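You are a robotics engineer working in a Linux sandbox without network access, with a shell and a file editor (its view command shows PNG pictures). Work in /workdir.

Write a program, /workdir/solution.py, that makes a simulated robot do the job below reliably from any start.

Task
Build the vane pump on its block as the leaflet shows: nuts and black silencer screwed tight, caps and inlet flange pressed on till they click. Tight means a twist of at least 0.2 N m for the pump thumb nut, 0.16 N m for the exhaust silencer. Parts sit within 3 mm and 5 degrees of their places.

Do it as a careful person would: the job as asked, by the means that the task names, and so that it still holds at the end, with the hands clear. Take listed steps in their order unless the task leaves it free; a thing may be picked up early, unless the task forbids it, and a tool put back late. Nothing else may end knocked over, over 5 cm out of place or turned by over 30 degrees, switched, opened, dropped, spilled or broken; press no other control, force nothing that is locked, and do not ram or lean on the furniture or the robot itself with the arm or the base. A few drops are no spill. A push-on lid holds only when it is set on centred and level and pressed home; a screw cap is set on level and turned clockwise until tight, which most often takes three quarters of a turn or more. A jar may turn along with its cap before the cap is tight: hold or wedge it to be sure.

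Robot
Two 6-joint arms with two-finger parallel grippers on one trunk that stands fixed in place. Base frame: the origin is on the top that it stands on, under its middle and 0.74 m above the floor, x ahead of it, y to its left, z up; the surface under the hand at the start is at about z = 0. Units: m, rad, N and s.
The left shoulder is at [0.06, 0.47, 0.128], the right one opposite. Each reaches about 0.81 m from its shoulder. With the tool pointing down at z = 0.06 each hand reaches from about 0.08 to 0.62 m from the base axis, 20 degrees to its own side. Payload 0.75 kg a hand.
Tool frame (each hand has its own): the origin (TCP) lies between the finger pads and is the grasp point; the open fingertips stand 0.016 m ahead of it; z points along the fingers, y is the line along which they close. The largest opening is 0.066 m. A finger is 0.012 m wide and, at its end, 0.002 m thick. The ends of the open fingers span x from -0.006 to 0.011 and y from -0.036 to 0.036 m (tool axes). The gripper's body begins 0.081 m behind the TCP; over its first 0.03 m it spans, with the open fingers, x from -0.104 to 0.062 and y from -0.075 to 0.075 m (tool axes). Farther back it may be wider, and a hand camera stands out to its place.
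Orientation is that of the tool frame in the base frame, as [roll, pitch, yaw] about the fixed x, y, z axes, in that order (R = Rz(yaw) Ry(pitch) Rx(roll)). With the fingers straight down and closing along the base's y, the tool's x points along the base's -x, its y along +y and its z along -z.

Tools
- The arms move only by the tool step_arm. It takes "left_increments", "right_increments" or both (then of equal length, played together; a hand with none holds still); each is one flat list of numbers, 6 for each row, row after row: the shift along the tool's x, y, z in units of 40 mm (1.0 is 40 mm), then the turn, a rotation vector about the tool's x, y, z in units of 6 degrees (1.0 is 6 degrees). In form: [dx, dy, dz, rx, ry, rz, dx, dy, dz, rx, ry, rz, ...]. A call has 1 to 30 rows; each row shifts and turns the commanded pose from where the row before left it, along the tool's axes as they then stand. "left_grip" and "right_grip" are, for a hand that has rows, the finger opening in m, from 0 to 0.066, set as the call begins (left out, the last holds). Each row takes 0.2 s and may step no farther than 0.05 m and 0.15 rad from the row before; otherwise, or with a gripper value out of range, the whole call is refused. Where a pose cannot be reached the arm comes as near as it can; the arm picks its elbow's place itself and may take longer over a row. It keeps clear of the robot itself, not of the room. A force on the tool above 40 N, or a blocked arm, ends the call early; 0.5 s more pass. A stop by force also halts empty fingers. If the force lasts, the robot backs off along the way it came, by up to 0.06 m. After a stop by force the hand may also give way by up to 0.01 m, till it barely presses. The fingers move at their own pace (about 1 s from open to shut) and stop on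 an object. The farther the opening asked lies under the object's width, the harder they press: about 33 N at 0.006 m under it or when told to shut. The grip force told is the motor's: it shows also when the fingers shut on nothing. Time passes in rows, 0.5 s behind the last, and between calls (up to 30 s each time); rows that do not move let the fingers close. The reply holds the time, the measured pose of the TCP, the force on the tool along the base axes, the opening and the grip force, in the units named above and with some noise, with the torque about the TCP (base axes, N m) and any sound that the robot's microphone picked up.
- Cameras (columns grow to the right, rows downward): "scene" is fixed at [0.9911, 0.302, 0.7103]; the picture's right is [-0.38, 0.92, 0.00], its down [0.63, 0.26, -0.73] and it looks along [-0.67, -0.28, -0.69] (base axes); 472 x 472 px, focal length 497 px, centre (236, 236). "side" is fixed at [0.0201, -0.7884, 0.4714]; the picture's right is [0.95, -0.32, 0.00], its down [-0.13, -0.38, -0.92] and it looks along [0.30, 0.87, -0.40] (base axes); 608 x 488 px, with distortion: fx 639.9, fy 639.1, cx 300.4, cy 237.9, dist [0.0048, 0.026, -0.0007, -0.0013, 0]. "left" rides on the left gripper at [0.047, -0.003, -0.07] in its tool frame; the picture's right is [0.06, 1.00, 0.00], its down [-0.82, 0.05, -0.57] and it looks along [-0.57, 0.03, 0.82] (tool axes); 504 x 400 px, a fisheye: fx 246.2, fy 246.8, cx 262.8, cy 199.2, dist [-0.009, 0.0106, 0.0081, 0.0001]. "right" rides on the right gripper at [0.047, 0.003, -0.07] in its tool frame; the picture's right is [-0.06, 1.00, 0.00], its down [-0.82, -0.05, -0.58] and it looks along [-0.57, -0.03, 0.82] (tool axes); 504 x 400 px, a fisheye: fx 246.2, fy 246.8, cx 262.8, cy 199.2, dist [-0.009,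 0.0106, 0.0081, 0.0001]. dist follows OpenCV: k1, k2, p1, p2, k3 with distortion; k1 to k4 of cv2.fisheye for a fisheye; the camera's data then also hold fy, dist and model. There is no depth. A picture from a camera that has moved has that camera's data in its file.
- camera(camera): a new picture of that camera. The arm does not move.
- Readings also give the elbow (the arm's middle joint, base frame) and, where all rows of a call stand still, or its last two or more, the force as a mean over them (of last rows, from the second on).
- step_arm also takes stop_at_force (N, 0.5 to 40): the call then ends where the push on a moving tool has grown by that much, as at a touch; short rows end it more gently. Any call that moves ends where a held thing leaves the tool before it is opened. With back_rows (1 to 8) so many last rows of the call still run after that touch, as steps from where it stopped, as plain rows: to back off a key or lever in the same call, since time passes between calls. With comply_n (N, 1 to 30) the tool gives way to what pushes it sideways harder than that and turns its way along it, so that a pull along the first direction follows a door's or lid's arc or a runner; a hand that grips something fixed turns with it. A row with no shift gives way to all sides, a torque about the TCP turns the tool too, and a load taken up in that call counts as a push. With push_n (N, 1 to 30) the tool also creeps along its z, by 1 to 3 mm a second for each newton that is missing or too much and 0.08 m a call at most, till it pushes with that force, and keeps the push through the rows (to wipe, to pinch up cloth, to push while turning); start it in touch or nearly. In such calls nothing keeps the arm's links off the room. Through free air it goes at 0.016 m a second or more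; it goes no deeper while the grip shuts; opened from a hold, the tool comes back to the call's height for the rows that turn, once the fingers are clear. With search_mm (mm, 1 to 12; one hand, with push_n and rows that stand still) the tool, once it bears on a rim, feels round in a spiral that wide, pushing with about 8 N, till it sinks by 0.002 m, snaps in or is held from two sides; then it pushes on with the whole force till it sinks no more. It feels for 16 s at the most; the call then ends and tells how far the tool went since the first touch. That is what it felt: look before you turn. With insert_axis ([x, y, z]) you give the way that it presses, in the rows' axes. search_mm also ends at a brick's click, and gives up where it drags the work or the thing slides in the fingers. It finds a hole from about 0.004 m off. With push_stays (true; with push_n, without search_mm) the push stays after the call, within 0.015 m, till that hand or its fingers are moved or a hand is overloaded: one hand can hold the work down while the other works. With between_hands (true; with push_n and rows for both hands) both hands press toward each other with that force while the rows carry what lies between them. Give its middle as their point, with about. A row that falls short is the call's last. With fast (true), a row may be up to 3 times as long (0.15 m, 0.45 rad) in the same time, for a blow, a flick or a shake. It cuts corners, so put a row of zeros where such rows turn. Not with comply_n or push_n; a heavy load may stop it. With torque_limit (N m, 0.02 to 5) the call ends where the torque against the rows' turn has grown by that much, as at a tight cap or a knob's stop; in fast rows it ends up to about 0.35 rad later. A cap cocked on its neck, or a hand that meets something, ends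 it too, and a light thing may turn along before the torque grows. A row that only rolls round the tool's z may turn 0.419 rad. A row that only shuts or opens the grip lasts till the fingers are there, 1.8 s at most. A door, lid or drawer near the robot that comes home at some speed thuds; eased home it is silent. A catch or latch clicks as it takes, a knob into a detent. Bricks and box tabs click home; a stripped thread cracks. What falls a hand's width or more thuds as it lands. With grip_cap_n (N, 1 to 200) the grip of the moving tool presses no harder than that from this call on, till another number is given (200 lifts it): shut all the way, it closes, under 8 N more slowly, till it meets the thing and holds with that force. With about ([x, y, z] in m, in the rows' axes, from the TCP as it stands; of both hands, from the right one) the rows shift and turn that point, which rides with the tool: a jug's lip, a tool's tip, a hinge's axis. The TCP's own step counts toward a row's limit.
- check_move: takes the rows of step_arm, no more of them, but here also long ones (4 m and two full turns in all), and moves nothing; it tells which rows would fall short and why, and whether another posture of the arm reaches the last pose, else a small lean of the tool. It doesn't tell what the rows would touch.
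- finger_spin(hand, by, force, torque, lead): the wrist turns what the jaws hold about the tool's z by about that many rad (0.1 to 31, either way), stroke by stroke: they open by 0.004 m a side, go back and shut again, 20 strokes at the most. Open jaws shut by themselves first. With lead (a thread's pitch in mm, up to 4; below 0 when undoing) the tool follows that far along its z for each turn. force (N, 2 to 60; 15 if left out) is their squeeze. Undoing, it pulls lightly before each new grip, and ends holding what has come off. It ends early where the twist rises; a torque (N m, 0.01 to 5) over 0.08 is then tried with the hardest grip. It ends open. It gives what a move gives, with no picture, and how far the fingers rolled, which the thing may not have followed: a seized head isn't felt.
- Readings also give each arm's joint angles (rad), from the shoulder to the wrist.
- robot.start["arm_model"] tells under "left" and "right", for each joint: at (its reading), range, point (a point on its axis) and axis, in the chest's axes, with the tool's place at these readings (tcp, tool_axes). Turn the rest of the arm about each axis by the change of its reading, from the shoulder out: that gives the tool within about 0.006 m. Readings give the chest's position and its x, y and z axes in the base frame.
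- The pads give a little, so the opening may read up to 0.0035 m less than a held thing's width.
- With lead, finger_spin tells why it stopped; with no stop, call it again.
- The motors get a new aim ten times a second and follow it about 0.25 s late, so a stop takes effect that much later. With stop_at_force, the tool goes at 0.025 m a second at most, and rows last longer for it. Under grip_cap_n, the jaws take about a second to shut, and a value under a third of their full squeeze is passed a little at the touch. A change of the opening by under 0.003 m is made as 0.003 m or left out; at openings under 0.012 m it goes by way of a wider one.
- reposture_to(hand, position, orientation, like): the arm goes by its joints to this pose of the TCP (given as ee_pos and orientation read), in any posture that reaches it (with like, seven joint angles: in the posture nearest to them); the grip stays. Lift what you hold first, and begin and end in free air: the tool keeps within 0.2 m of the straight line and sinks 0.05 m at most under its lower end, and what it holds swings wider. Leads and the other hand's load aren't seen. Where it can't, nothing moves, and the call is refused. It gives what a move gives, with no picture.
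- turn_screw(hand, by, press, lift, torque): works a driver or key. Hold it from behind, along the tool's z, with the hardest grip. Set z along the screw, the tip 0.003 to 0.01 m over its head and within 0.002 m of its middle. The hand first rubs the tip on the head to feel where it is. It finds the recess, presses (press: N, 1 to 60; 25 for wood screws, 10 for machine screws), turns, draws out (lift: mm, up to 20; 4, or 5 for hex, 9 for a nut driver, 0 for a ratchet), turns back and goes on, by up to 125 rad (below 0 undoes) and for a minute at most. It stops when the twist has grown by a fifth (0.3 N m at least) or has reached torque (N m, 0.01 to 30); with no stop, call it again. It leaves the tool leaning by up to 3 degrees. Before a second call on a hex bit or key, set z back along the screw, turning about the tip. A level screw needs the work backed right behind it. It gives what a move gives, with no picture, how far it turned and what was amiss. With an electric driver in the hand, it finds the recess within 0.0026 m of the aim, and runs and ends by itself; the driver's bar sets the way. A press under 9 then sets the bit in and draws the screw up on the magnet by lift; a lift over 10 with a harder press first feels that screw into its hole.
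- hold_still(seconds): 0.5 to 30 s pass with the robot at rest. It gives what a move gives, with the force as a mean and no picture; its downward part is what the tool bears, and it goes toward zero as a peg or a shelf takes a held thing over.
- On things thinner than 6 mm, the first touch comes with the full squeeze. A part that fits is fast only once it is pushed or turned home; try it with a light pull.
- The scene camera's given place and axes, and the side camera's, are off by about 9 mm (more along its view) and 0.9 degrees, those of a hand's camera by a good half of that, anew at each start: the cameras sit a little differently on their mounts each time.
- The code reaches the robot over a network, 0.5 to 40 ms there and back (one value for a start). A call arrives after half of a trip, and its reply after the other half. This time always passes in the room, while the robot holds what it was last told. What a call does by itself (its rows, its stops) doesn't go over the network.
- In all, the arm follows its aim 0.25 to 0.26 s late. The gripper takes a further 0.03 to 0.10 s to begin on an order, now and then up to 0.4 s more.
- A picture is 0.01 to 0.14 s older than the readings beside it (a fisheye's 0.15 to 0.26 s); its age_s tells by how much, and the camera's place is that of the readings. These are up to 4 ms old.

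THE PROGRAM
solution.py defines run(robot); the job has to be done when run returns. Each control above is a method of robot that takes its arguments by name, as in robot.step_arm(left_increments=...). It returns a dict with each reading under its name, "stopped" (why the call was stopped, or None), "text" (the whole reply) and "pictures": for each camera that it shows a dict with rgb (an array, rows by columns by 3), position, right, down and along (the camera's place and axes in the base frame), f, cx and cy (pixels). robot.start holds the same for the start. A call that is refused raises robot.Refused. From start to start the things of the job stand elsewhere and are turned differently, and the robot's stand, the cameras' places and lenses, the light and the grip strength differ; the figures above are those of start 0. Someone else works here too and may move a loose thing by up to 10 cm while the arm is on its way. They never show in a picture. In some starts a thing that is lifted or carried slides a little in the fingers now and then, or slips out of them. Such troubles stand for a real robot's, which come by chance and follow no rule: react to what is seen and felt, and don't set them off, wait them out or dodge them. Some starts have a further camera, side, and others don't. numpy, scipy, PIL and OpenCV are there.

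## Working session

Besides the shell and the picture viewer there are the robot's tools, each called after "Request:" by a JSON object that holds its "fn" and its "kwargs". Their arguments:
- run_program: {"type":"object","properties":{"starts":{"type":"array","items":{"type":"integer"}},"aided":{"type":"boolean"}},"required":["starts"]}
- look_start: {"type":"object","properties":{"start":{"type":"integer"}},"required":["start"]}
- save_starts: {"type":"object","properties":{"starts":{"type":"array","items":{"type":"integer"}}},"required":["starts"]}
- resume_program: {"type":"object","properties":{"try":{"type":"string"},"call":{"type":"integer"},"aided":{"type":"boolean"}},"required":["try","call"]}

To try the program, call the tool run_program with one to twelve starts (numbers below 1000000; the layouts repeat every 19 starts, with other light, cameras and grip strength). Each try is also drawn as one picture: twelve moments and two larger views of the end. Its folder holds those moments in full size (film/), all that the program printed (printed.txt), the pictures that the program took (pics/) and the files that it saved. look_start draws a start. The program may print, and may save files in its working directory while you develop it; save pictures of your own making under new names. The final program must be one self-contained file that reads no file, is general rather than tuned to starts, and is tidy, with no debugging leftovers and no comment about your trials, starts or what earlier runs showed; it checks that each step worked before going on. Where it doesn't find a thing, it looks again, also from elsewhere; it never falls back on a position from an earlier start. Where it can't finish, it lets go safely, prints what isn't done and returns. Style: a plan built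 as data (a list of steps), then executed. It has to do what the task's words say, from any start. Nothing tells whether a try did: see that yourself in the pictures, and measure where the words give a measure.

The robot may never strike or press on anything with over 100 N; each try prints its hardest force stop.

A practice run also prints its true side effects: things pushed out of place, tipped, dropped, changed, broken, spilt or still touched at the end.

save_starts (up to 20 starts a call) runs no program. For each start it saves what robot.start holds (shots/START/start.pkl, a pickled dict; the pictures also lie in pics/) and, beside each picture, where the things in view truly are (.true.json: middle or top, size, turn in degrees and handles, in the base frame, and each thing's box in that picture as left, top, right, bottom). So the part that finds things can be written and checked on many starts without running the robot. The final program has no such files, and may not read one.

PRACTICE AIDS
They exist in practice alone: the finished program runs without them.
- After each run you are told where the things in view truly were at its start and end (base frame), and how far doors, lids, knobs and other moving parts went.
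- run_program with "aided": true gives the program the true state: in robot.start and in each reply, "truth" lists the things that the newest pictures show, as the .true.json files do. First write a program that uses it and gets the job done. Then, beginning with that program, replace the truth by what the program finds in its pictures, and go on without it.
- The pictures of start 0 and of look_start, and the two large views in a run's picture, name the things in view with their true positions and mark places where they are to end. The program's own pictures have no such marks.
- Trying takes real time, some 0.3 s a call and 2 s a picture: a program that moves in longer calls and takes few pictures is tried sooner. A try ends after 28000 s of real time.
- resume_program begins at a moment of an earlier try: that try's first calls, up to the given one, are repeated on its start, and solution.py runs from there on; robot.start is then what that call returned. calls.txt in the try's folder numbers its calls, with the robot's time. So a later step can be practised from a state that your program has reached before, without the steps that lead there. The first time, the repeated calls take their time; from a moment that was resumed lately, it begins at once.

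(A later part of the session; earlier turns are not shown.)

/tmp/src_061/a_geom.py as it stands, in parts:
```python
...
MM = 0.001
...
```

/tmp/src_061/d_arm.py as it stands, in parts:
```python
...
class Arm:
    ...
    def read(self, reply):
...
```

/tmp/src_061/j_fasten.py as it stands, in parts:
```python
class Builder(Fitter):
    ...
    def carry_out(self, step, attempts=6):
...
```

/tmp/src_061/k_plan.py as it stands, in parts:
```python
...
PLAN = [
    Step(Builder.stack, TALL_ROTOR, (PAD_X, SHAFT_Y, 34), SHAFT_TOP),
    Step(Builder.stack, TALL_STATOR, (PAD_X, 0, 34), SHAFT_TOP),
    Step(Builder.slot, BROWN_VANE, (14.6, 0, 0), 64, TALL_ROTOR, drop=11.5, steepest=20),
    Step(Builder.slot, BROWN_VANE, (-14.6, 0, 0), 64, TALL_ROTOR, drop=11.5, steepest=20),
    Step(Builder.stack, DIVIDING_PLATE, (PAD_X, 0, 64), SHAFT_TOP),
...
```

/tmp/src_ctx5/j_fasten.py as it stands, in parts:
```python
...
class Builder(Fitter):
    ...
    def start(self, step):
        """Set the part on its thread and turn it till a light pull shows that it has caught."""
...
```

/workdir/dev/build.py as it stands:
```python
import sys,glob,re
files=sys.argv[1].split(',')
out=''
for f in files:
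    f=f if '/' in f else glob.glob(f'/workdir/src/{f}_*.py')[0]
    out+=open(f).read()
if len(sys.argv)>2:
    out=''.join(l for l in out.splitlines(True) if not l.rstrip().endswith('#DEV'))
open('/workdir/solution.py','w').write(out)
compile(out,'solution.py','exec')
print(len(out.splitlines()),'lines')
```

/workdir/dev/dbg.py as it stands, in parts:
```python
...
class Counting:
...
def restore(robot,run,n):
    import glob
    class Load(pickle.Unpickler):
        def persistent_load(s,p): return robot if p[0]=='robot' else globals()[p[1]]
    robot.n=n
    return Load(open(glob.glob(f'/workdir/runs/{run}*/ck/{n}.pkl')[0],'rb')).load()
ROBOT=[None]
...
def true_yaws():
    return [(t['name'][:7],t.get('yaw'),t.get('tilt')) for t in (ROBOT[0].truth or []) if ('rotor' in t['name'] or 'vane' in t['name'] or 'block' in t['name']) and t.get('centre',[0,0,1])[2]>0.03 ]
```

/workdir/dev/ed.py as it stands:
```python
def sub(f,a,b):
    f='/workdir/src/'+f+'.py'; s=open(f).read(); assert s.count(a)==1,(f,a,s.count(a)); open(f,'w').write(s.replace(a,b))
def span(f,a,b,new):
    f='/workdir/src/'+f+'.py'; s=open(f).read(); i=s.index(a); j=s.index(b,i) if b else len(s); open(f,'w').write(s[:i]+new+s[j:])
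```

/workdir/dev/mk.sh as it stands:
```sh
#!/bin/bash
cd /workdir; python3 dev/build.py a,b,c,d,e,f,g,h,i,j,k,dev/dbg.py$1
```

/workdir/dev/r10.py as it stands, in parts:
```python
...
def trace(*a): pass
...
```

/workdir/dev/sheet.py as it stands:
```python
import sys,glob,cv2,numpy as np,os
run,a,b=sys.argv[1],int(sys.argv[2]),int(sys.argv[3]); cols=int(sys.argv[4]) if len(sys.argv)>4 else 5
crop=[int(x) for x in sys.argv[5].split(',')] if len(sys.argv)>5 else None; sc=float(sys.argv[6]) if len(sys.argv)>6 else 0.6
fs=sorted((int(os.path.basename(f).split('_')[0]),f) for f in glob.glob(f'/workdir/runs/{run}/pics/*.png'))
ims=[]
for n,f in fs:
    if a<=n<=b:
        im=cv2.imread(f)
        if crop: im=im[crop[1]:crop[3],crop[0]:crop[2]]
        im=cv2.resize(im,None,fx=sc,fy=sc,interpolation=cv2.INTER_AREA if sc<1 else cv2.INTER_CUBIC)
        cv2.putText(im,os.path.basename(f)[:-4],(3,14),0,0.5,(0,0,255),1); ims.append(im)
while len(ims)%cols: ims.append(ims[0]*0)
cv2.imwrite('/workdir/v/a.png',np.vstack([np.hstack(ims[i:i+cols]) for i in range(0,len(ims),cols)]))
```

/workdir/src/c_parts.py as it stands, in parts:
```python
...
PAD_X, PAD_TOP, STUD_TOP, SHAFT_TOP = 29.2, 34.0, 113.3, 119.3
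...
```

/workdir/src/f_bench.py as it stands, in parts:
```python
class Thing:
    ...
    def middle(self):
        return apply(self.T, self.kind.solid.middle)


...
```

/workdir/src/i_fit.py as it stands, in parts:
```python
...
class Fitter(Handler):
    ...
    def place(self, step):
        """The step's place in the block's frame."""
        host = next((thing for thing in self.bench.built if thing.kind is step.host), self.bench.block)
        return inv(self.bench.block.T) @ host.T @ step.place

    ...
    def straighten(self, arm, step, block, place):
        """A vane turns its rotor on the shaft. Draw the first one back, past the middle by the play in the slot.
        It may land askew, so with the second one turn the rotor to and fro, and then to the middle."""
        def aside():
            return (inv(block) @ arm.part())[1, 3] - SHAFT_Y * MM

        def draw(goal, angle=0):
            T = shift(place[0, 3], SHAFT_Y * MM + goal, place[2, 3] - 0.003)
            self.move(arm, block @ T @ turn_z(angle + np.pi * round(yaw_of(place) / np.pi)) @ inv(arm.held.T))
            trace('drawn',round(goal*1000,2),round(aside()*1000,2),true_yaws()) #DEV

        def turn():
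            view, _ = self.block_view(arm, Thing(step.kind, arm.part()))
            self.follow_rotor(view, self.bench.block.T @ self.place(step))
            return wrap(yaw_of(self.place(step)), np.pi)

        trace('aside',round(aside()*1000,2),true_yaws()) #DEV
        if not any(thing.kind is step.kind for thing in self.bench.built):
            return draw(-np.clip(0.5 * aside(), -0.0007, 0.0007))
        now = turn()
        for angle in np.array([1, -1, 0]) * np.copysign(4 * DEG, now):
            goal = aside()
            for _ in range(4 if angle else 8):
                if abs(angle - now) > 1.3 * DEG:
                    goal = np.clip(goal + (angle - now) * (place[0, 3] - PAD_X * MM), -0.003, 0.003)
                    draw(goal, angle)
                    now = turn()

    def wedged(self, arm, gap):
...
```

```bash
cd /workdir; cp -r src /tmp/src_066; cat > /tmp/e.py <<'EOF'
exec(open('dev/ed.py').read())
sub('i_fit','''        It may land askew, so with the second one turn the rotor to and fro, and then to the middle."""''','''        It may land askew, so with the second one turn the rotor to and fro, and then to the middle; and
        ease that one off the slot's wall, which would twist it as the fingers open."""''')
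sub('i_fit','''                    goal = np.clip(goal + (angle - now) * (place[0, 3] - PAD_X * MM), -0.003, 0.003)
                    draw(goal, angle)
                    now = turn()
''','''                    way = (angle - now) * (place[0, 3] - PAD_X * MM)
                    goal = np.clip(goal + way, -0.003, 0.003)
                    draw(goal, angle)
                    now = turn()
        pushed = aside()
        for back in (0.0007, 0.0012, 0.0017):
            if (pushed - aside()) * np.sign(way) < 0.0004:
                draw(pushed - np.sign(way) * back)
''')
EOF
python3 /tmp/e.py; grep "=====" runs/063_start343/trace.txt | head -5; cat > dev/z12.py <<'EOF'

def run(robot):
    robot=ROBOT[0]=Counting(robot)
    t=robot.start['time_s']
    import glob,re
    for RUN,N,K in CASES:
        tt=[float(l.split()[-1]) for l in open(f'/workdir/runs/{RUN}/trace.txt') if l.startswith(f'[{N}] =====')][0]
        if abs(tt-t)<1.5: break
    else: raise SystemExit('no case')
    F=restore(robot,RUN,N); step=PLAN[K]
    for a in F.arms: a.read(robot.start)
    trace('=====',K,step,t)
    F.carry_out(step); print(true_yaws())
CASES=[('065_start403',403,8),('065_start404',426,8),('063_start343',0,3)][:2]
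EOF
dev/mk.sh ,dev/z12.py
```

```text
[70] ===== 0 stack the tall rotor 189.6
[110] ===== 1 stack the tall stator 278.9
[153] ===== 2 slot the brown vane 356.8
[191] ===== 3 slot the brown vane 413.9
[250] ===== 4 stack the dividing plate 506.1
2286 lines
```

Request:
{"fn": "resume_program", "kwargs": {"try": "065_start403", "call": 403, "aided": true}}

```text
start 403: the program ran to its end; ended at 808 s after 62 calls; force stops 0; side effects: none; picture: runs/067_start403/film.png
truly, at the start (base frame, m): tall rotor middle [0.341, 0.439, 0.015], turned 65.0 degrees; tall stator middle [0.059, 0.146, 0.015], turned 145.0 degrees; dividing plate middle [0.501, 0.431, 0.005], turned -137.0 degrees; short rotor middle [0.114, -0.02, 0.01], turned -89.0 degrees; short stator middle [0.307, -0.176, 0.01], turned -72.0 degrees; end plate middle [0.506, -0.215, 0.006], turned -65.0 degrees; brown vane middle [0.19, 0.154, 0.019], turned -90.0 degrees; brown vane middle [0.19, 0.118, 0.019], turned -90.0 degrees; black vane middle [0.19, 0.082, 0.014], turned -90.0 degrees; black vane middle [0.19, 0.046, 0.014], turned -90.0 degrees; pump thumb nut middle [0.448, 0.258, 0.009], turned 104.0 degrees; pump thumb nut middle [0.288, -0.064, 0.009], turned 72.0 degrees; shaft cap middle [0.395, -0.214, 0.009], turned -124.0 degrees; inlet flange middle [0.33, 0.284, 0.015], turned -82.0 degrees; ballast cap middle [0.116, 0.236, 0.009], turned 150.0 degrees; exhaust silencer middle [0.262, 0.264, 0.016], turned 44.0 degrees
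truly, at the end (base frame, m): tall rotor middle [0.34, 0.106, 0.049], turned 91.0 degrees; tall stator middle [0.34, 0.1, 0.049], turned -90.0 degrees; dividing plate middle [0.34, 0.101, 0.069], turned -90.0 degrees; short rotor middle [0.34, 0.106, 0.084], turned -90.0 degrees; short stator middle [0.34, 0.1, 0.084], turned -91.0 degrees; end plate middle [0.506, -0.215, 0.006], turned -65.0 degrees; brown vane middle [0.325, 0.107, 0.049], turned 91.0 degrees; brown vane middle [0.354, 0.106, 0.049], turned -89.0 degrees; black vane middle [0.354, 0.106, 0.084], turned -90.0 degrees; black vane middle [0.326, 0.106, 0.084], turned 91.0 degrees; pump thumb nut middle [0.448, 0.258, 0.009], turned 104.0 degrees; pump thumb nut middle [0.288, -0.064, 0.009], turned 72.0 degrees; shaft cap middle [0.395, -0.214, 0.009], turned -124.0 degrees; inlet flange middle [0.33, 0.284, 0.015], turned -82.0 degrees; ballast cap middle [0.116, 0.236, 0.009], turned 150.0 degrees; exhaust silencer middle [0.262, 0.264, 0.016], turned 44.0 degrees
[('tall ro', 91.0, 0), ('short r', -90.0, 0), ('brown v', 91.0, 0), ('brown v', -89.0, 0), ('black v', -90.0, 0), ('black v', 91.0, 0)]
```

Request:
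{"fn": "resume_program", "kwargs": {"try": "065_start404", "call": 426, "aided": true}}

```text
start 404: the program ran to its end; ended at 891 s after 59 calls; force stops 0; side effects: none; picture: runs/068_start404/film.png
truly, at the start (base frame, m): tall rotor middle [0.061, 0.122, 0.015], turned 58.0 degrees; tall stator middle [0.082, 0.266, 0.015], turned 26.0 degrees; dividing plate middle [0.383, 0.378, 0.005], turned -37.0 degrees; short rotor middle [0.392, 0.028, 0.01], turned -84.0 degrees; short stator middle [0.159, -0.24, 0.01], turned 39.0 degrees; end plate middle [0.413, -0.385, 0.006], turned -33.0 degrees; brown vane middle [0.14, 0.054, 0.019], turned -90.0 degrees; brown vane middle [0.14, 0.018, 0.019], turned -90.0 degrees; black vane middle [0.14, -0.018, 0.014], turned -90.0 degrees; black vane middle [0.14, -0.054, 0.014], turned -90.0 degrees; pump thumb nut middle [0.275, 0.138, 0.009], turned 71.0 degrees; pump thumb nut middle [0.566, -0.164, 0.009], turned -97.0 degrees; shaft cap middle [0.141, -0.107, 0.009], turned 24.0 degrees; inlet flange middle [0.168, 0.13, 0.015], turned 170.0 degrees; ballast cap middle [0.316, -0.148, 0.009], turned 23.0 degrees; exhaust silencer middle [0.411, -0.167, 0.016], turned 81.0 degrees
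truly, at the end (base frame, m): tall stator middle [0.291, 0.0, 0.049], turned -90.0 degrees; dividing plate middle [0.29, 0.0, 0.069], turned -90.0 degrees; short rotor middle [0.29, 0.006, 0.084], turned -88.0 degrees; short stator middle [0.29, 0.0, 0.084], turned -90.0 degrees; end plate middle [0.413, -0.385, 0.006], turned -33.0 degrees; brown vane middle [0.276, 0.006, 0.049], turned 89.0 degrees; brown vane middle [0.304, 0.006, 0.049], turned -89.0 degrees; black vane middle [0.304, 0.006, 0.084], turned -89.0 degrees; black vane middle [0.275, 0.006, 0.084], turned 90.0 degrees; pump thumb nut middle [0.275, 0.138, 0.009], turned 71.0 degrees; pump thumb nut middle [0.566, -0.164, 0.009], turned -97.0 degrees; shaft cap middle [0.141, -0.107, 0.009], turned 24.0 degrees; inlet flange middle [0.168, 0.13, 0.015], turned 170.0 degrees; ballast cap middle [0.316, -0.148, 0.009], turned 23.0 degrees; exhaust silencer middle [0.411, -0.167, 0.016], turned 81.0 degrees; pump leaflet middle [0.566, 0.096, 0.133], turned -93.0 degrees
[('tall ro', 88.0, 0), ('short r', -88.0, 0), ('brown v', 89.0, 0), ('brown v', -89.0, 0), ('black v', -89.0, 0), ('black v', 90.0, 0)]
```

```bash
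cd /workdir; for r in runs/067* runs/068*; do echo $r; grep -E "aside|drawn|pinch|TROUBLE" $r/trace.txt | sed -E "s/\('tall ro[^)]*\), //; s/\('brown v[^)]*\),? ?//g" | tail -7; done
```

```text
runs/067_start403
[448] drawn 2.83 -0.57 [('short r', -86.0, 0), ('black v', -91.0, 0), ('black v', 89.0, 1)]
[450] drawn 3.0 -0.61 [('short r', -86.0, 0), ('black v', -91.0, 0), ('black v', 89.0, 1)]
[452] drawn 3.0 -0.26 [('short r', -87.0, 0), ('black v', -91.0, 0), ('black v', 89.0, 1)]
[454] drawn 3.0 0.75 [('short r', -89.0, 0), ('black v', -91.0, 0), ('black v', 89.0, 1)]
[456] drawn 0.05 0.41 [('short r', -90.0, 0), ('black v', -91.0, 0), ('black v', 90.0, 0)]
[457] drawn -0.45 -0.66 [('short r', -90.0, 0), ('black v', -90.0, 0), ('black v', 90.0, 0)]
[461] pinch 0.0 [('short r', -90.0, 0), ('black v', -90.0, 0), ('black v', 91.0, 0)]
runs/068_start404
[467] drawn 1.75 1.86 [('short r', -95.0, 0), ('black v', -91.0, 0), ('black v', 86.0, 2)]
[469] drawn 0.5 1.51 [('short r', -95.0, 0), ('black v', -91.0, 0), ('black v', 90.0, 2)]
[471] drawn -1.05 -0.49 [('short r', -91.0, 0), ('black v', -91.0, 0), ('black v', 90.0, 2)]
[473] drawn -1.67 -1.73 [('short r', -86.0, 0), ('black v', -89.0, 0), ('black v', 90.0, 2)]
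[475] drawn -0.81 0.32 [('short r', -89.0, 0), ('black v', -89.0, 0), ('black v', 90.0, 2)]
[477] drawn -0.38 -0.7 [('short r', -88.0, 0), ('black v', -89.0, 0), ('black v', 90.0, 2)]
[481] pinch 0.0 [('short r', -88.0, 0), ('black v', -89.0, 0), ('black v', 90.0, 0)]
```

```bash
cd /workdir; grep -n -E "=====|STOP|TROUBLE|route|INSERTED|seek|confirm" runs/065_start325/trace.txt | sed -E 's/  +/ /g' | cut -c1-230 | head -50; echo; grep -n -E "=====|STOP|TROUBLE|route|seek|confirm" runs/065_start402/trace.txt | sed -E 's/  +/ /g' | cut -c1-230 | head -40
```

```text
5:[70] ===== 0 stack the tall rotor 188.6
6:[70] route tall rotor ['left 4/4 (0.0,0.2) [0.39 0.06]']
34:[108] INSERTED [-0.16 0.57 0.21 0.22 -0.2 -0.08]
38:[113] ===== 1 stack the tall stator 283.1
39:[113] route tall stator ['left 15/15 (0.2,0.1) [0.22 0.22]', 'left 4/4 (0.0,0.2) [0.39 0.05]']
42:[126] seek tall stator 2 0.89 [508.51 18.23 14.26] [14, 15]
43:[133] confirm tall stator 3 0.82 266 [507.82 18.82 14.15] [0. 0. 1.] [16, 17, 18]
45:[133] route tall stator ['right 30/30 (0.5,0.4) [0.12 0.1 ]', 'left 4/4 (0.0,0.2) [0.39 0.05]']
51:[147] STOP stopped in row 4 (right hand): the force on the tool passed its limit at 40 N (the reading [-17.8 -15.6 -5.2] [ 0.73 0.94 0.77 0.35 1.06 -0.68]
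53:[149] STOP stopped in row 4 (right hand): the force on the tool passed its limit at 40 N (the reading [8.1 7.3 0.5] [ 0.73 0.94 0.79 0.35 1.05 -0.68]
54:[150] TROUBLE the right arm was stopped: stopped in row 4 (right hand): the force on the tool passed its limit at 40 N (the readings are from after the stop); the commanded pose is now the measured one
56:[151] STOP stopped in row 6 (right hand): the force on the tool passed its limit at 40 N (the reading [10.8 9.7 0.4] [ 0.73 0.91 0.77 0.35 1.11 -0.65]
58:[153] STOP stopped in row 7 (right hand): the force on the tool passed its limit at 40 N (the reading [10.1 8.3 0.1] [ 0.73 0.92 0.76 0.34 1.12 -0.65]
59:[154] TROUBLE the right arm was stopped: stopped in row 7 (right hand): the force on the tool passed its limit at 40 N (the readings are from after the stop); the commanded pose is now the measured one
61:[155] STOP stopped in row 4 (right hand): the force on the tool passed its limit at 40 N (the reading [ 5.3 4.2 -0.9] [ 0.73 0.92 0.78 0.35 1.12 -0.66]
63:[157] STOP stopped in row 4 (right hand): the force on the tool passed its limit at 40 N (the reading [5.5 4.9 0.5] [ 0.73 0.91 0.79 0.35 1.1 -0.66]
64:[158] TROUBLE the right arm was stopped: stopped in row 4 (right hand): the force on the tool passed its limit at 40 N (the readings are from after the stop); the commanded pose is now the measured one
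66:[159] STOP stopped in row 6 (right hand): the force on the tool passed its limit at 40 N (the reading [8.7 6.8 1.3] [ 0.72 0.89 0.77 0.35 1.16 -0.64]
68:[161] STOP stopped in row 7 (right hand): the force on the tool passed its limit at 40 N (the reading [-16.8 -14.6 -4. ] [ 0.72 0.87 0.76 0.35 1.17 -0.63]
69:[162] TROUBLE the right arm was stopped: stopped in row 7 (right hand): the force on the tool passed its limit at 40 N (the readings are from after the stop); the commanded pose is now the measured one
71:[163] STOP stopped in row 4 (right hand): the force on the tool passed its limit at 40 N (the reading [ 0. -0.3 -3.4] [ 0.72 0.86 0.81 0.36 1.14 -0.65]
73:[175] route tall stator ['left 4/4 (0.0,0.2) [0.39 0.05]']
101:[211] INSERTED [-0.36 0.6 -0.32 0.38 -0.11 -0.12]
106:[216] ===== 2 slot the brown vane 491.1
107:[216] route brown vane ['left 8/7 (0.1,1.5) [0.41 0.06]']
127:[245] INSERTED [-0.35 -0.13 -3.36 -0.25 -0.17 0.14]
137:[256] ===== 3 slot the brown vane 556.0
138:[256] route brown vane ['left 8/8 (0.1,1.4) [0.38 0.06]']
158:[281] INSERTED [ 0.2 0.12 -3.75 0.05 0.09 -0. ]
199:[314] ===== 4 stack the dividing plate 647.1
200:[314] route dividing plate ['left 0/0 (0.2,1.1) [0.39 0.05]']
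225:[348] INSERTED [ 0.49 -0.22 0.17 -0.33 -0.11 -0.04]
229:[353] ===== 5 stack the short rotor 709.6
230:[353] route short rotor ['left 0/0 (0.1,0.3) [0.39 0.06]']
253:[384] INSERTED [0.36 0.38 0.19 0.29 0.18 0.05]
257:[389] ===== 6 stack the short stator 773.1
258:[389] route short stator ['right 23/23 (0.3,0.7) [0.39 0.05]']
281:[423] INSERTED [ 0.13 -0.11 -0.17 0.25 0.09 -0.01]
286:[428] ===== 7 slot the black vane 842.2
287:[428] route black vane ['left 0/0 (0.2,0.7) [0.41 0.06]']
307:[455] INSERTED [ 0.66 -0.94 -3.05 -0.38 -0.13 0.08]
315:[464] ===== 8 slot the black vane 897.4
316:[464] route black vane ['left 0/0 (0.2,0.8) [0.38 0.06]']
336:[490] INSERTED [ 0.49 -0.44 -4.05 -0.04 -0.23 -0.17]
374:[521] ===== 9 stack the end plate 986.4
375:[521] route end plate ['right 22/23 (0.4,1.6) [0.39 0.05]']
395:[551] INSERTED [ 0.14 0.56 0.15 0.46 -0.11 -0.14]
399:[556] ===== 10 screw the pump thumb nut 1047.6
400:[556] route pump thumb nut ['right 7/8 (0.1,0.8) [0.39 0.01]']
417:[580] INSERTED [-0.28 -0.17 -0.4 -0.07 0.06 -0.03]

5:[70] ===== 0 stack the tall rotor 190.1
6:[70] route tall rotor ['right 8/8 (0.0,0.2) [0.29 0.05]']
36:[110] ===== 1 stack the tall stator 284.2
37:[110] route tall stator ['left 4/4 (0.0,0.2) [0.29 0.05]']
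42:[121] STOP stopped in row 8 (left hand): the held thing left the tool; the commanded pose is now the [-1.1 -0.4 1. ] [ 1.07 -0.09 2.28 -0.05 1.02 -0.29]
43:[122] TROUBLE the tall stator isn't between the fingers
44:[130] seek tall stator 2 0.85 [193.59 243.31 15.51] [14, 15]
45:[139] confirm tall stator 3 0.83 263 [193.47 243.36 15.67] [0. 0.01 1. ] [16, 17, 18]
46:[140] route tall stator ['left 0/0 (0.3,0.3) [0.29 0.05]']
79:[179] ===== 2 slot the brown vane 424.9
80:[179] route brown vane ['left 8/7 (0.1,1.4) [0.31 0.05]']
110:[218] ===== 3 slot the brown vane 485.5
111:[218] route brown vane ['left 8/8 (0.1,1.4) [0.28 0.05]']
163:[273] ===== 4 stack the dividing plate 571.9
164:[273] route dividing plate ['left 0/0 (0.3,1.0) [0.29 0.05]']
192:[312] ===== 5 stack the short rotor 633.5
193:[312] route short rotor ['right 8/8 (0.1,0.4) [0.29 0.05]']
227:[355] ===== 6 stack the short stator 708.0
228:[355] route short stator ['right 8/8 (0.1,0.3) [0.29 0.05]']
255:[393] ===== 7 slot the black vane 769.0
256:[393] route black vane ['left 0/0 (0.2,0.7) [0.31 0.05]']
284:[431] ===== 8 slot the black vane 827.8
285:[431] route black vane ['left 0/0 (0.2,0.7) [0.28 0.05]']
355:[505] ===== 9 stack the end plate 928.4
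356:[505] route end plate ['right 4/4 (0.2,1.2) [0.29 0.05]']
390:[552] ===== 10 screw the pump thumb nut 1009.0
391:[552] route pump thumb nut ['left 0/0 (0.0,0.1) [0.29 0.01]']
517:[736] ===== 11 screw the pump thumb nut 1329.9
518:[736] route pump thumb nut ['right 0/0 (0.0,0.0) [ 0.12 -0.08]', 'left 0/0 (0.1,0.1) [0.29 0.09]']
524:[759] route pump thumb nut ['left 0/0 (0.1,0.1) [0.29 0.09]']
654:[968] ===== 12 screw the exhaust silencer 1755.1
655:[968] route exhaust silencer ['left 0/0 (0.1,0.0) [0.2 0.2]', 'left 45/45 (0.9,0.8) [0.22 0.2 ]', 'left 0/0 (0.1,0.1) [ 0.22 -0. ]']
661:[991] route exhaust silencer ['left 45/45 (0.9,0.8) [0.22 0.2 ]', 'left 0/0 (0.1,0.1) [ 0.22 -0. ]']
667:[1016] route exhaust silencer ['left 0/0 (0.0,0.1) [ 0.22 -0. ]']
743:[1136] STOP stopped in row 9 (left hand): the force on the tool passed its limit at 40 N (the readings [-1.5 1.5 -0.1] [ 1.24 0.55 1.31 -0.03 1.26 -2.09]
746:[1138] STOP stopped in row 1 (left hand): the force on the tool passed its limit at 40 N (the readings [-2. 8.3 -0.4] [ 1.24 0.51 1.39 -0.04 1.16 -2.06]
750:[1145] STOP stopped in row 8 (left hand): the force on the tool passed its limit at 40 N (the readings [ 4.1 -2.2 -0.6] [ 1.23 0.53 1.34 -0.05 1.25 -1.4 ]
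756:[1153] STOP stopped in row 10 (left hand): the force on the tool passed its limit at 42 N (the reading [-0.2 -1. 0.9] [ 1.23 0.54 1.33 -0.04 1.22 -2.04]
761:[1161] STOP stopped in row 9 (left hand): the force on the tool passed its limit at 40 N (the readings [ 2.1 0.3 -0.7] [ 1.23 0.55 1.32 -0.04 1.26 -1.57]
768:[1170] STOP stopped in row 9 (left hand): the force on the tool passed its limit at 41 N (the readings [ 0.5 6. -0.3] [ 1.23 0.56 1.31 -0.05 1.27 -1.61]
```

```bash
cd /workdir; sed -n 45,73p runs/065_start325/trace.txt | grep -v REPLY | sed -E 's/  +/ /g' | cut -c1-200; sed -n 143,166p runs/065_start325/calls.txt | cut -c1-200; echo; sed -n 715,790p runs/065_start402/trace.txt | grep -v REPLY | sed -E 's/  +/ /g' | cut -c1-200
```

```text
[133] route tall stator ['right 30/30 (0.5,0.4) [0.12 0.1 ]', 'left 4/4 (0.0,0.2) [0.39 0.05]']
[137] refit tall stator 0.81 0.68 [ 0.82 -0.43 -0.22 0.04 -0.15 0.21] 19
[139] refit tall stator 0.77 0.91 [ 0.43 0. -0.78 -0.04 -0.33 0.02] 20
[143] settle 3 [-0.31 0.06 -1.25]
[146] held 55.7 67.8 0.7 0.99 [-0.51 0.31 0.16 0.33 -0.11 0.25] 21
[147] STOP stopped in row 4 (right hand): the force on the tool passed its limit at 40 N (the reading [-17.8 -15.6 -5.2] [ 0.73 0.94 0.77 0.35 1.06 -0.68]
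[149] STOP stopped in row 4 (right hand): the force on the tool passed its limit at 40 N (the reading [8.1 7.3 0.5] [ 0.73 0.94 0.79 0.35 1.05 -0.68]
[150] TROUBLE the right arm was stopped: stopped in row 4 (right hand): the force on the tool passed its limit at 40 N (the readings are from after the stop); the commanded pose is now the measured on
[151] STOP stopped in row 6 (right hand): the force on the tool passed its limit at 40 N (the reading [10.8 9.7 0.4] [ 0.73 0.91 0.77 0.35 1.11 -0.65]
[153] STOP stopped in row 7 (right hand): the force on the tool passed its limit at 40 N (the reading [10.1 8.3 0.1] [ 0.73 0.92 0.76 0.34 1.12 -0.65]
[154] TROUBLE the right arm was stopped: stopped in row 7 (right hand): the force on the tool passed its limit at 40 N (the readings are from after the stop); the commanded pose is now the measured on
[155] STOP stopped in row 4 (right hand): the force on the tool passed its limit at 40 N (the reading [ 5.3 4.2 -0.9] [ 0.73 0.92 0.78 0.35 1.12 -0.66]
[157] STOP stopped in row 4 (right hand): the force on the tool passed its limit at 40 N (the reading [5.5 4.9 0.5] [ 0.73 0.91 0.79 0.35 1.1 -0.66]
[158] TROUBLE the right arm was stopped: stopped in row 4 (right hand): the force on the tool passed its limit at 40 N (the readings are from after the stop); the commanded pose is now the measured on
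[159] STOP stopped in row 6 (right hand): the force on the tool passed its limit at 40 N (the reading [8.7 6.8 1.3] [ 0.72 0.89 0.77 0.35 1.16 -0.64]
[161] STOP stopped in row 7 (right hand): the force on the tool passed its limit at 40 N (the reading [-16.8 -14.6 -4. ] [ 0.72 0.87 0.76 0.35 1.17 -0.63]
[162] TROUBLE the right arm was stopped: stopped in row 7 (right hand): the force on the tool passed its limit at 40 N (the readings are from after the stop); the commanded pose is now the measured on
[163] STOP stopped in row 4 (right hand): the force on the tool passed its limit at 40 N (the reading [ 0. -0.3 -3.4] [ 0.72 0.86 0.81 0.36 1.14 -0.65]
[168] held 55.7 67.8 0.7 1.0 [ 0.02 -0.03 0.01 -0.15 -0.1 -0.27] 22
[175] route tall stator ['left 4/4 (0.0,0.2) [0.39 0.05]']
143 377.1 s step_arm
144 378.2 s step_arm
145 380.7 s step_arm
146 380.7 s camera
147 382.4 s step_arm
148 383.2 s reposture_to
149 384.4 s step_arm
150 385.2 s reposture_to
151 386.8 s step_arm
152 387.6 s reposture_to
153 389.4 s step_arm
154 390.2 s reposture_to
155 391.4 s step_arm
156 392.1 s reposture_to
157 393.4 s step_arm
158 394.1 s reposture_to
159 395.8 s step_arm
160 396.5 s reposture_to
161 398.4 s step_arm
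162 399.2 s reposture_to
163 400.8 s step_arm
164 401.5 s reposture_to
165 405.3 s step_arm
166 405.8 s check_move

[1093] settle 0 [-0.92 -1.3 0.97]
[1094] shut 0.0304 26.1 [-0.82 -1.3 1.07]
[1095] turned 0.052 [ 5.2 -17.6 2.1] 0.0304 [-1.14 0.8 0.65]
[1098] settle 0 [-0.82 -0.7 -0.33]
[1099] shut 0.0304 26.2 [-0.52 -0.8 -0.34]
[1100] turned 0.082 [ 3.6 -13.8 -1. ] 0.0304 [-0.84 0.49 -0.75]
[1103] settle 0 [-0.81 -0.5 0.69]
[1104] shut 0.0304 26.0 [-0.51 -0.7 0.69]
[1105] turned 0.043 [ 5.7 -17.8 0.1] 0.0304 [-0.94 0.6 -0.14]
[1108] block 0.71 71 [-0.34 0.66 0.09 -0.02 -0.09 0.13] 278
[1108] height 0.82 1.0 [ 0.18 -0.1 2.68 -0.01 0.08 -0. ] 279
[1109] settle 0 [-1.42 -0.62 -0.55]
[1110] shut 0.0304 25.9 [-0.42 -0.82 -0.75]
[1111] turned 0.058 [ 4.7 -16.6 -3.5] 0.0304 [-0.33 0.29 -0.95]
[1114] settle 0 [-1.02 0.28 -1.05]
[1115] shut 0.0304 25.6 [ 0.29 0.28 -0.86]
[1116] turned 0.062 [ 7.5 -21.8 -1.9] 0.0304 [ 0.37 -0.2 -1.45]
[1120] settle 1 [-1.51 -0.62 -1.33]
[1121] shut 0.0307 26.0 [-0.11 -0.42 -1.14]
[1122] turned 0.209 [ 2.7 -13.8 -3.7] 0.0307 [-0.14 0.09 -1.56]
[1126] settle 1 [-1.01 0.47 -2.13]
[1127] shut 0.0307 25.7 [ 0.3 0.08 -1.74]
[1128] turned 0.305 [ 5.8 -20.7 -3.1] 0.0304 [ 0.27 -0.22 -1.45]
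[1131] block 0.65 57 [-0.02 0.38 0.95 -0.08 -0.18 -0.17] 280
[1131] height 0.86 0.99 [ 0.02 -0.31 0.8 0.05 0.11 0. ] 281
[1134] settle 2 [-1.68 -0.28 -1.46]
[1135] shut 0.0304 26.0 [-0.27 -0.58 -1.45]
[1136] STOP stopped in row 9 (left hand): the force on the tool passed its limit at 40 N (the readings [-1.5 1.5 -0.1] [ 1.24 0.55 1.31 -0.03 1.26 -2.09]
[1137] turned 0.094 [ 10.8 -34.5 2.7] 0.0288 [10.65 -3.35 -1.84]
[1138] STOP stopped in row 1 (left hand): the force on the tool passed its limit at 40 N (the readings [-2. 8.3 -0.4] [ 1.24 0.51 1.39 -0.04 1.16 -2.06]
[1143] settle 2 [-3. 8.41 -3.89]
[1144] shut 0.0304 25.7 [ 3.76 6.52 -2.75]
[1145] STOP stopped in row 8 (left hand): the force on the tool passed its limit at 40 N (the readings [ 4.1 -2.2 -0.6] [ 1.23 0.53 1.34 -0.05 1.25 -1.4 ]
[1146] turned -0.01 [-3.1 8.8 -4.3] 0.0 [23.7 9.69 -2.98]
[1151] settle 2 [ 3.78 2.51 -5.14]
[1152] shut 0.0304 26.0 [ 2.07 3.01 -5.54]
[1153] STOP stopped in row 10 (left hand): the force on the tool passed its limit at 42 N (the reading [-0.2 -1. 0.9] [ 1.23 0.54 1.33 -0.04 1.22 -2.04]
[1154] turned 0.023 [ 13.1 -32.6 4.5] 0.0248 [16.72 -3.44 -5.9 ]
[1159] settle 2 [-4.11 6.7 -5.8 ]
[1160] shut 0.0304 26.6 [ 2.25 4.02 -5.57]
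[1161] STOP stopped in row 9 (left hand): the force on the tool passed its limit at 40 N (the readings [ 2.1 0.3 -0.7] [ 1.23 0.55 1.32 -0.04 1.26 -1.57]
[1162] turned -0.027 [ 11.4 -28.2 7.2] 0.0223 [18.73 3.87 -5.99]
[1165] block 0.75 40 [-0.27 0.04 -0.23 0.01 -0.04 -0.22] 282
[1165] height 0.85 0.79 [ 0.41 0.02 1.55 -0.05 0.08 0. ] 283
[1168] settle 2 [-4.15 5.68 -7.08]
[1169] shut 0.0304 26.0 [ 2.12 3. -6.53]
[1170] STOP stopped in row 9 (left hand): the force on the tool passed its limit at 41 N (the readings [ 0.5 6. -0.3] [ 1.23 0.56 1.31 -0.05 1.27 -1.61]
[1171] turned 0.087 [ 9.9 -26.1 5.2] 0.0242 [17.31 2.02 -6.82]
[1176] settle 2 [-2.14 5.89 -5.29]
[1177] shut 0.0304 26.5 [ 2.99 4.31 -4.48]
[1178] STOP stopped in row 10 (left hand): the force on the tool passed its limit at 40 N (the reading [-1.4 4.1 0.1] [ 1.23 0.56 1.31 -0.05 1.26 -1.82]
[1179] turned -0.124 [ 4.2 -15.7 0.2] 0.0245 [17.4 -0.99 -4.89]
[1184] settle 2 [-0.84 2.89 -1.97]
[1185] shut 0.0304 25.6 [ 1.79 2.2 -1.75]
[1186] STOP stopped in row 8 (left hand): the force on the tool passed its limit at 40 N (the readings [-0.9 4.7 -0.9] [ 1.24 0.56 1.3 -0.04 1.26 -2.03]
[1187] turned -0.104 [ 2.1 -5. 0.3] 0.0257 [15.54 -3. -2.75]
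[1191] settle 1 [-0.32 0.7 1.39]
[1192] shut 0.0304 26.5 [0.4 0.1 1.3]
[1193] turned 0.314 [ 8. -22.1 -0.6] 0.0307 [ 2.12 -0.21 -0.36]
[1198] block 0.82 114 [-0.09 0.74 0.56 0.01 -0.08 0.03] 284
[1198] inspect exhaust silencer 0.76 0.98 32 [-0.13 -0.05 0.72 0.04 0.19 -0. ] [24. 22.4] True 285
[1198] CHECKPOINT
[1198] ===== 13 press the shaft cap 2191.1
[1198] route shaft cap ['right 8/8 (0.1,0.5) [0.29 0.05]']
[1204] refit shaft cap 0.82 1.0 [-0.58 -0.27 0.38 0.02 -0.06 -0. ] 286
[1206] refit shaft cap 0.7 1.0 [ 0.21 0.15 -0.13 0.05 -0.08 -0. ] 287
[1208] settle 1 [-0.67 0.14 0.67]
```

```bash
cd /workdir; python3 dev/sheet.py 065_start325 138 170 3 0,0,504,400 0.9
```

```text
(no output)
```

View /workdir/v/a.png

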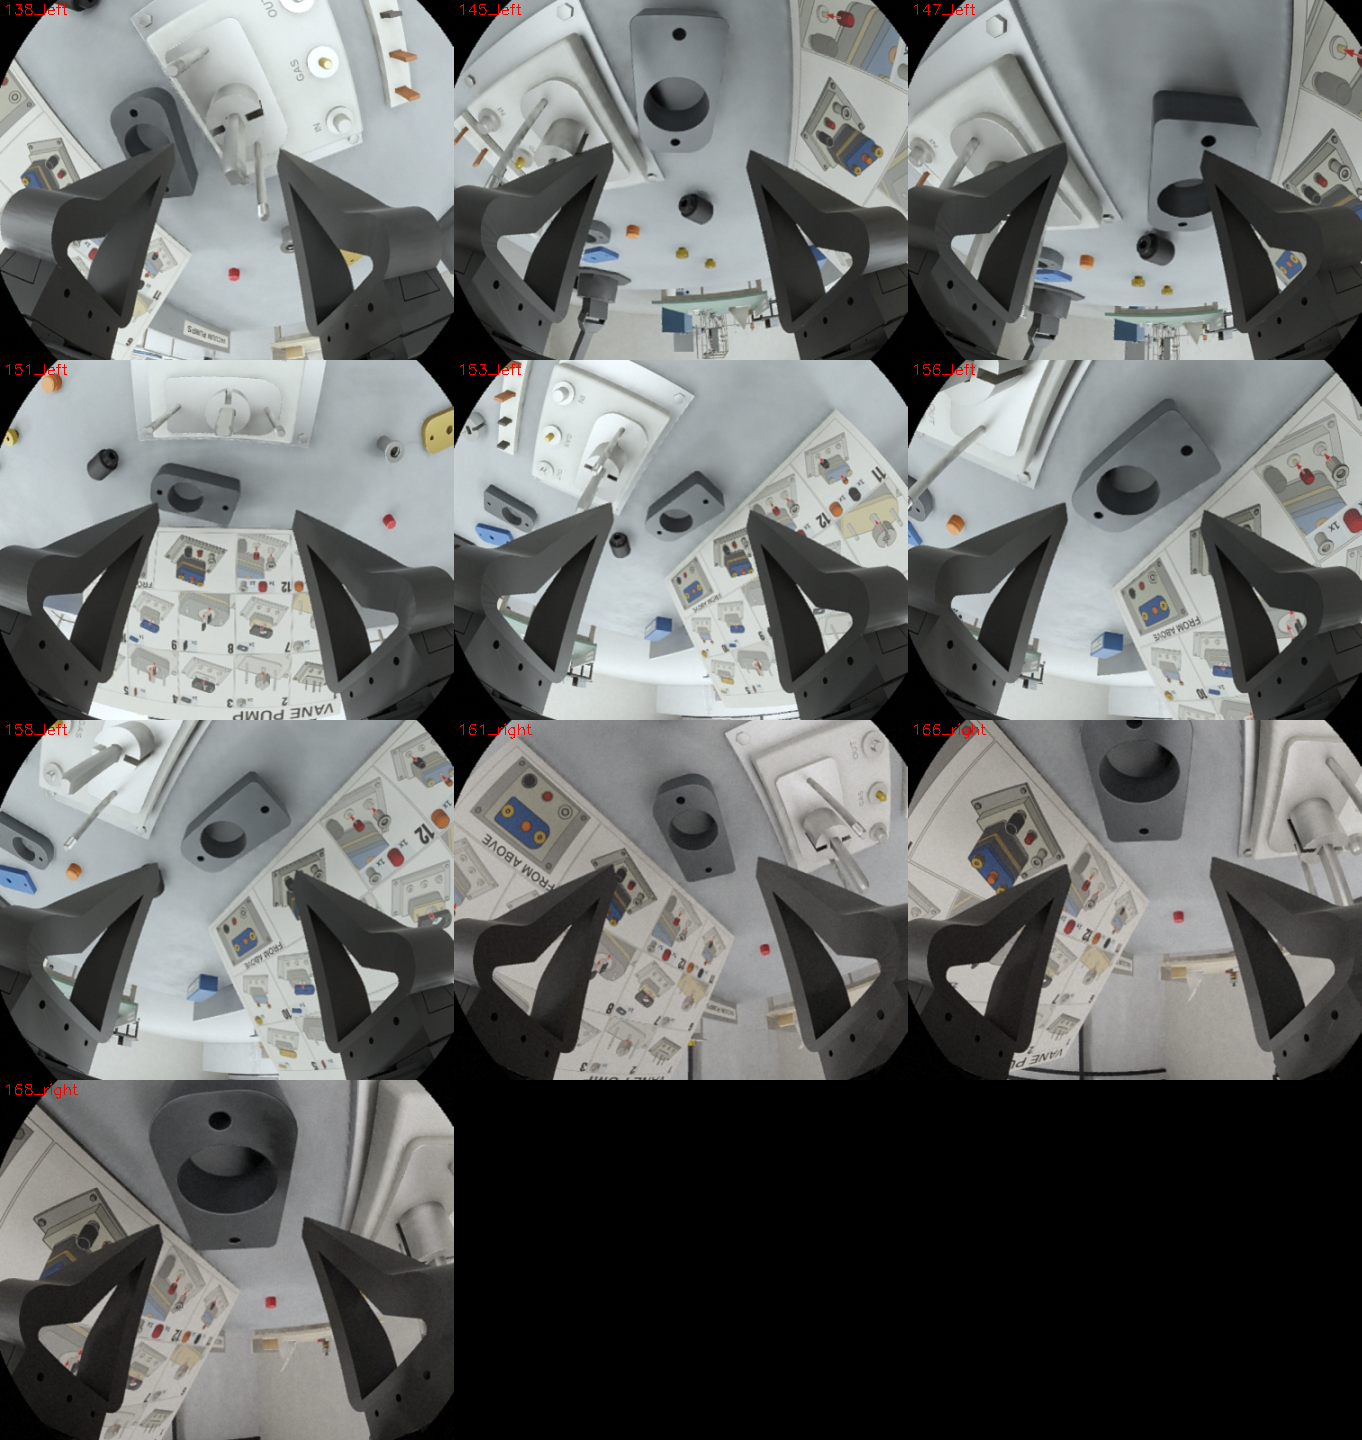

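```bash
cd /workdir; awk '$1>=1135 && $1<=1147' runs/065_start402/replies.txt | cut -c1-520; echo; awk '$1>=147 && $1<=150' runs/065_start325/replies.txt | cut -c1-620; echo; grep -c "STOP stopped.*passed its limit" runs/0[4-6]*/trace.txt | grep -v ":0"
```

```text
1135 step_arm {'grip_cap_n': 24, 'left_grip': 0.0} 
1136 step_arm {'fast': True} stops so far: 1, the hardest at 40 N | stopped in row 9 (left hand): the force on the tool passed its limit at 40 N (the readings are from after the stop); the commanded pose is now the measured one
1137 reposture_to {'hand': 'left', 'position': [0.2273594820179904, 0.006955886391417982, 0.07942926810562626], 'like': [1.241, 0.546, 0.0, 1.311, -0.035, 1.257, -2.089], 'orientation': [3.1167516424321047, -0.0609422897731986, -0.18836061827449346]} stops so far: 1, the hardest at 40 N
1138 step_arm {} stops so far: 2, the hardest at 40 N | stopped in row 1 (left hand): the force on the tool passed its limit at 40 N (the readings are from after the stop); the commanded pose is now the measured one
1139 reposture_to {'hand': 'left', 'position': [0.22672212408585596, 0.00792390148268518, 0.07792803560555003], 'like': [1.243, 0.504, 0.0, 1.386, -0.042, 1.162, -2.066], 'orientation': [3.0655683797003945, -0.09245641492899903, -0.16923976759295778]} stops so far: 2, the hardest at 40 N
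1140 step_arm {'grip_cap_n': 200, 'left_grip': 0.045} stops so far: 2, the hardest at 40 N
1141 step_arm {'fast': True} stops so far: 2, the hardest at 40 N
1142 step_arm {} stops so far: 2, the hardest at 40 N
1143 step_arm {} stops so far: 2, the hardest at 40 N
1144 step_arm {'grip_cap_n': 24, 'left_grip': 0.0} stops so far: 2, the hardest at 40 N
1145 step_arm {'fast': True} stops so far: 3, the hardest at 40 N | stopped in row 8 (left hand): the force on the tool passed its limit at 40 N (the readings are from after the stop); the commanded pose is now the measured one
1146 reposture_to {'hand': 'left', 'position': [0.23368825461105366, 0.015266149279346787, 0.07573775740876537], 'like': [1.229, 0.532, 0.0, 1.34, -0.052, 1.246, -1.405], 'orientation': [3.095766267528182, -0.04500828512191957, 0.5036960021025434]} stops so far: 3, the hardest at 40 N | stopped (left hand): the held thing left the tool; the commanded pose is now the measured one
1147 step_arm {} stops so far: 3, the hardest at 40 N

147 step_arm {} stops so far: 1, the hardest at 40 N | stopped in row 4 (right hand): the force on the tool passed its limit at 40 N (the readings are from after the stop); the commanded pose is now the measured one
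148 reposture_to {'hand': 'right', 'position': [0.505580380326726, 0.009391819685631006, 0.061331347707546224], 'like': [0.73, 0.941, 0.0, 0.775, 0.354, 1.063, -0.681], 'orientation': [3.089870006836997, 0.5265954573629767, -1.8605947063649373]} stops so far: 1, the hardest at 40 N
149 step_arm {} stops so far: 2, the hardest at 40 N | stopped in row 4 (right hand): the force on the tool passed its limit at 40 N (the readings are from after the stop); the commanded pose is now the measured one
150 reposture_to {'hand': 'right', 'position': [0.5053711140264728, 0.00806510317372805, 0.058540557065399235], 'like': [0.73, 0.939, 0.0, 0.787, 0.351, 1.056, -0.677], 'orientation': [3.0895029239201315, 0.5236495206919409, -1.8678857382634875]} stops so far: 2, the hardest at 40 N

runs/040_start240/trace.txt:1
runs/047_start258/trace.txt:3
runs/047_start259/trace.txt:1
runs/065_start325/trace.txt:10
runs/065_start330/trace.txt:1
runs/065_start343/trace.txt:1
runs/065_start401/trace.txt:1
runs/065_start402/trace.txt:8
```

```bash
cd /workdir; cat > dev/z13.py <<'EOF'

def run(robot):
    def show(tag,r): print(tag,r['left_ee_pos'],r['left_orientation'],r['left_joint angles'],r['left_ft_force'],r['left_finger_gap'],r.get('stopped'))
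    show('stop',robot.start)
    show('still',robot.hold_still(seconds=1))
    r=robot.reposture_to(**{'hand': 'left', 'position': [0.2273594820179904, 0.006955886391417982, 0.07942926810562626], 'like': [1.241, 0.546, 0.0, 1.311, -0.035, 1.257, -2.089], 'orientation': [3.1167516424321047, -0.0609422897731986, -0.18836061827449346]})
    show('reposture',r); print(r['text'][-400:])
    show('still',robot.hold_still(seconds=1))
    show('open',robot.step_arm(left_increments=[0]*24,left_grip=0.066,grip_cap_n=200))
    show('still',robot.hold_still(seconds=1))
    r=robot.reposture_to(**{'hand': 'left', 'position': [0.2273594820179904, 0.006955886391417982, 0.07942926810562626], 'like': [1.241, 0.546, 0.0, 1.311, -0.035, 1.257, -2.089], 'orientation': [3.1167516424321047, -0.0609422897731986, -0.18836061827449346]})
    show('reposture',r)
    show('still',robot.hold_still(seconds=1))
EOF
dev/mk.sh ,dev/z13.py
```

```text
2285 lines
```

Request:
{"fn": "resume_program", "kwargs": {"try": "065_start402", "call": 1136, "aided": true}}

```text
start 402: the program ran to its end; ended at 2106 s after 7 calls; force stops 1, the hardest at 40 N; side effects: none; picture: runs/069_start402/film.png
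truly, at the start (base frame, m): tall rotor middle [0.387, -0.05, 0.015], turned 57.0 degrees; tall stator middle [0.188, 0.248, 0.015], turned 98.0 degrees; dividing plate middle [0.316, 0.224, 0.005], turned -87.0 degrees; short rotor middle [0.29, -0.113, 0.01], turned -161.0 degrees; short stator middle [0.128, -0.29, 0.01], turned -147.0 degrees; end plate middle [0.158, -0.164, 0.006], turned 17.0 degrees; brown vane middle [0.14, 0.104, 0.019], turned -90.0 degrees; brown vane middle [0.14, 0.068, 0.019], turned -90.0 degrees; black vane middle [0.14, 0.032, 0.014], turned -90.0 degrees; black vane middle [0.14, -0.004, 0.014], turned -90.0 degrees; pump thumb nut middle [0.307, -0.312, 0.009], turned 92.0 degrees; pump thumb nut middle [0.381, 0.143, 0.009], turned -89.0 degrees; shaft cap middle [0.331, -0.165, 0.009], turned -169.0 degrees; inlet flange middle [0.5, 0.322, 0.015], turned 78.0 degrees; ballast cap middle [0.357, 0.349, 0.009], turned -145.0 degrees; exhaust silencer middle [0.391, 0.067, 0.016], turned 178.0 degrees
truly, at the end (base frame, m): tall rotor middle [0.29, 0.056, 0.049], turned 90.0 degrees; tall stator middle [0.29, 0.049, 0.049], turned -90.0 degrees; dividing plate middle [0.29, 0.05, 0.069], turned -90.0 degrees; short rotor middle [0.29, 0.056, 0.084], turned -89.0 degrees; short stator middle [0.29, 0.05, 0.084], turned -90.0 degrees; end plate middle [0.29, 0.05, 0.1], turned -90.0 degrees; brown vane middle [0.274, 0.057, 0.049], turned 90.0 degrees; brown vane middle [0.305, 0.056, 0.049], turned -89.0 degrees; black vane middle [0.304, 0.056, 0.084], turned -90.0 degrees; black vane middle [0.276, 0.056, 0.084], turned 90.0 degrees; pump thumb nut middle [0.29, 0.092, 0.115], turned -61.0 degrees; pump thumb nut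 middle [0.29, 0.008, 0.115], turned -20.0 degrees; shaft cap middle [0.331, -0.165, 0.009], turned -169.0 degrees; inlet flange middle [0.5, 0.322, 0.015], turned 78.0 degrees; ballast cap middle [0.357, 0.349, 0.009], turned -145.0 degrees; exhaust silencer middle [0.218, -0.001, 0.052], turned -20.0 degrees
stop [0.2284, -0.0013, 0.0692] [3.135, -0.042, -0.198] [1.241, 0.546, 0.0, 1.311, -0.035, 1.257, -2.089] [-0.4, 1.5, 0.2] 0.0285 stopped in row 9 (left hand): the force on the tool passed its limit at 40 N (the readings are from after the stop); the commanded pose is now the measured one
still [0.2284, -0.0013, 0.0692] [3.135, -0.042, -0.195] [1.241, 0.546, 0.0, 1.311, -0.035, 1.257, -2.087] [1.0, -0.1, 0.1] 0.0285 None
reposture [0.2282, -0.0009, 0.0688] [3.109, -0.06, -0.188] [1.241, 0.525, 0.0, 1.349, -0.038, 1.21, -2.077] [11.1, -34.2, 2.7] 0.0288 None
ht_orientation: [3.096, -0.009, 3.063]
right_ft_force: [-1.0, -0.7, 0.2]
right_torque: [-0.05, 0.01, -0.01]
right_finger_gap: 0.0381
right_finger_force: 0.1
right_joint angles: [0.077, -0.365, 0.0, 1.705, 0.047, 1.803, 0.164]
right_elbow: [0.0091, -0.4738, 0.43]
chest position: [0.0, 0.0001, 0.128]
chest axes: [[1.0, 0.0, 0.0], [0.0, 1.0, 0.0], [0.0, 0.0, 1.0]]
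stops so far: 1, the hardest at 40 N
still [0.2282, -0.0009, 0.0689] [3.109, -0.063, -0.187] [1.243, 0.524, 0.0, 1.351, -0.042, 1.206, -2.073] [11.0, -35.2, -0.5] 0.0288 None
open [0.2267, 0.0078, 0.0657] [-3.141, -0.047, -0.187] [1.241, 0.524, 0.0, 1.363, -0.045, 1.232, -2.072] [2.8, -9.5, -0.2] 0.0657 None
still [0.2266, 0.008, 0.0656] [-3.14, -0.047, -0.187] [1.241, 0.524, 0.0, 1.363, -0.045, 1.234, -2.072] [2.4, -7.8, -0.2] 0.0657 None
reposture [0.2265, 0.0082, 0.0655] [-3.14, -0.047, -0.187] [1.241, 0.524, 0.0, 1.363, -0.045, 1.234, -2.072] [3.1, -8.1, -1.2] 0.0657 None
still [0.2266, 0.0085, 0.0655] [-3.14, -0.047, -0.187] [1.241, 0.522, 0.0, 1.365, -0.045, 1.234, -2.073] [2.0, -6.8, -0.3] 0.0657 None
```

```bash
cd /workdir; cat runs/069*/printed.txt
```

```text
stop [0.2284, -0.0013, 0.0692] [3.135, -0.042, -0.198] [1.241, 0.546, 0.0, 1.311, -0.035, 1.257, -2.089] [-0.4, 1.5, 0.2] 0.0285 stopped in row 9 (left hand): the force on the tool passed its limit at 40 N (the readings are from after the stop); the commanded pose is now the measured one
still [0.2284, -0.0013, 0.0692] [3.135, -0.042, -0.195] [1.241, 0.546, 0.0, 1.311, -0.035, 1.257, -2.087] [1.0, -0.1, 0.1] 0.0285 None
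reposture [0.2282, -0.0009, 0.0688] [3.109, -0.06, -0.188] [1.241, 0.525, 0.0, 1.349, -0.038, 1.21, -2.077] [11.1, -34.2, 2.7] 0.0288 None
ht_orientation: [3.096, -0.009, 3.063]
right_ft_force: [-1.0, -0.7, 0.2]
right_torque: [-0.05, 0.01, -0.01]
right_finger_gap: 0.0381
right_finger_force: 0.1
right_joint angles: [0.077, -0.365, 0.0, 1.705, 0.047, 1.803, 0.164]
right_elbow: [0.0091, -0.4738, 0.43]
chest position: [0.0, 0.0001, 0.128]
chest axes: [[1.0, 0.0, 0.0], [0.0, 1.0, 0.0], [0.0, 0.0, 1.0]]
stops so far: 1, the hardest at 40 N
still [0.2282, -0.0009, 0.0689] [3.109, -0.063, -0.187] [1.243, 0.524, 0.0, 1.351, -0.042, 1.206, -2.073] [11.0, -35.2, -0.5] 0.0288 None
open [0.2267, 0.0078, 0.0657] [-3.141, -0.047, -0.187] [1.241, 0.524, 0.0, 1.363, -0.045, 1.232, -2.072] [2.8, -9.5, -0.2] 0.0657 None
still [0.2266, 0.008, 0.0656] [-3.14, -0.047, -0.187] [1.241, 0.524, 0.0, 1.363, -0.045, 1.234, -2.072] [2.4, -7.8, -0.2] 0.0657 None
reposture [0.2265, 0.0082, 0.0655] [-3.14, -0.047, -0.187] [1.241, 0.524, 0.0, 1.363, -0.045, 1.234, -2.072] [3.1, -8.1, -1.2] 0.0657 None
still [0.2266, 0.0085, 0.0655] [-3.14, -0.047, -0.187] [1.241, 0.522, 0.0, 1.365, -0.045, 1.234, -2.073] [2.0, -6.8, -0.3] 0.0657 None
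```

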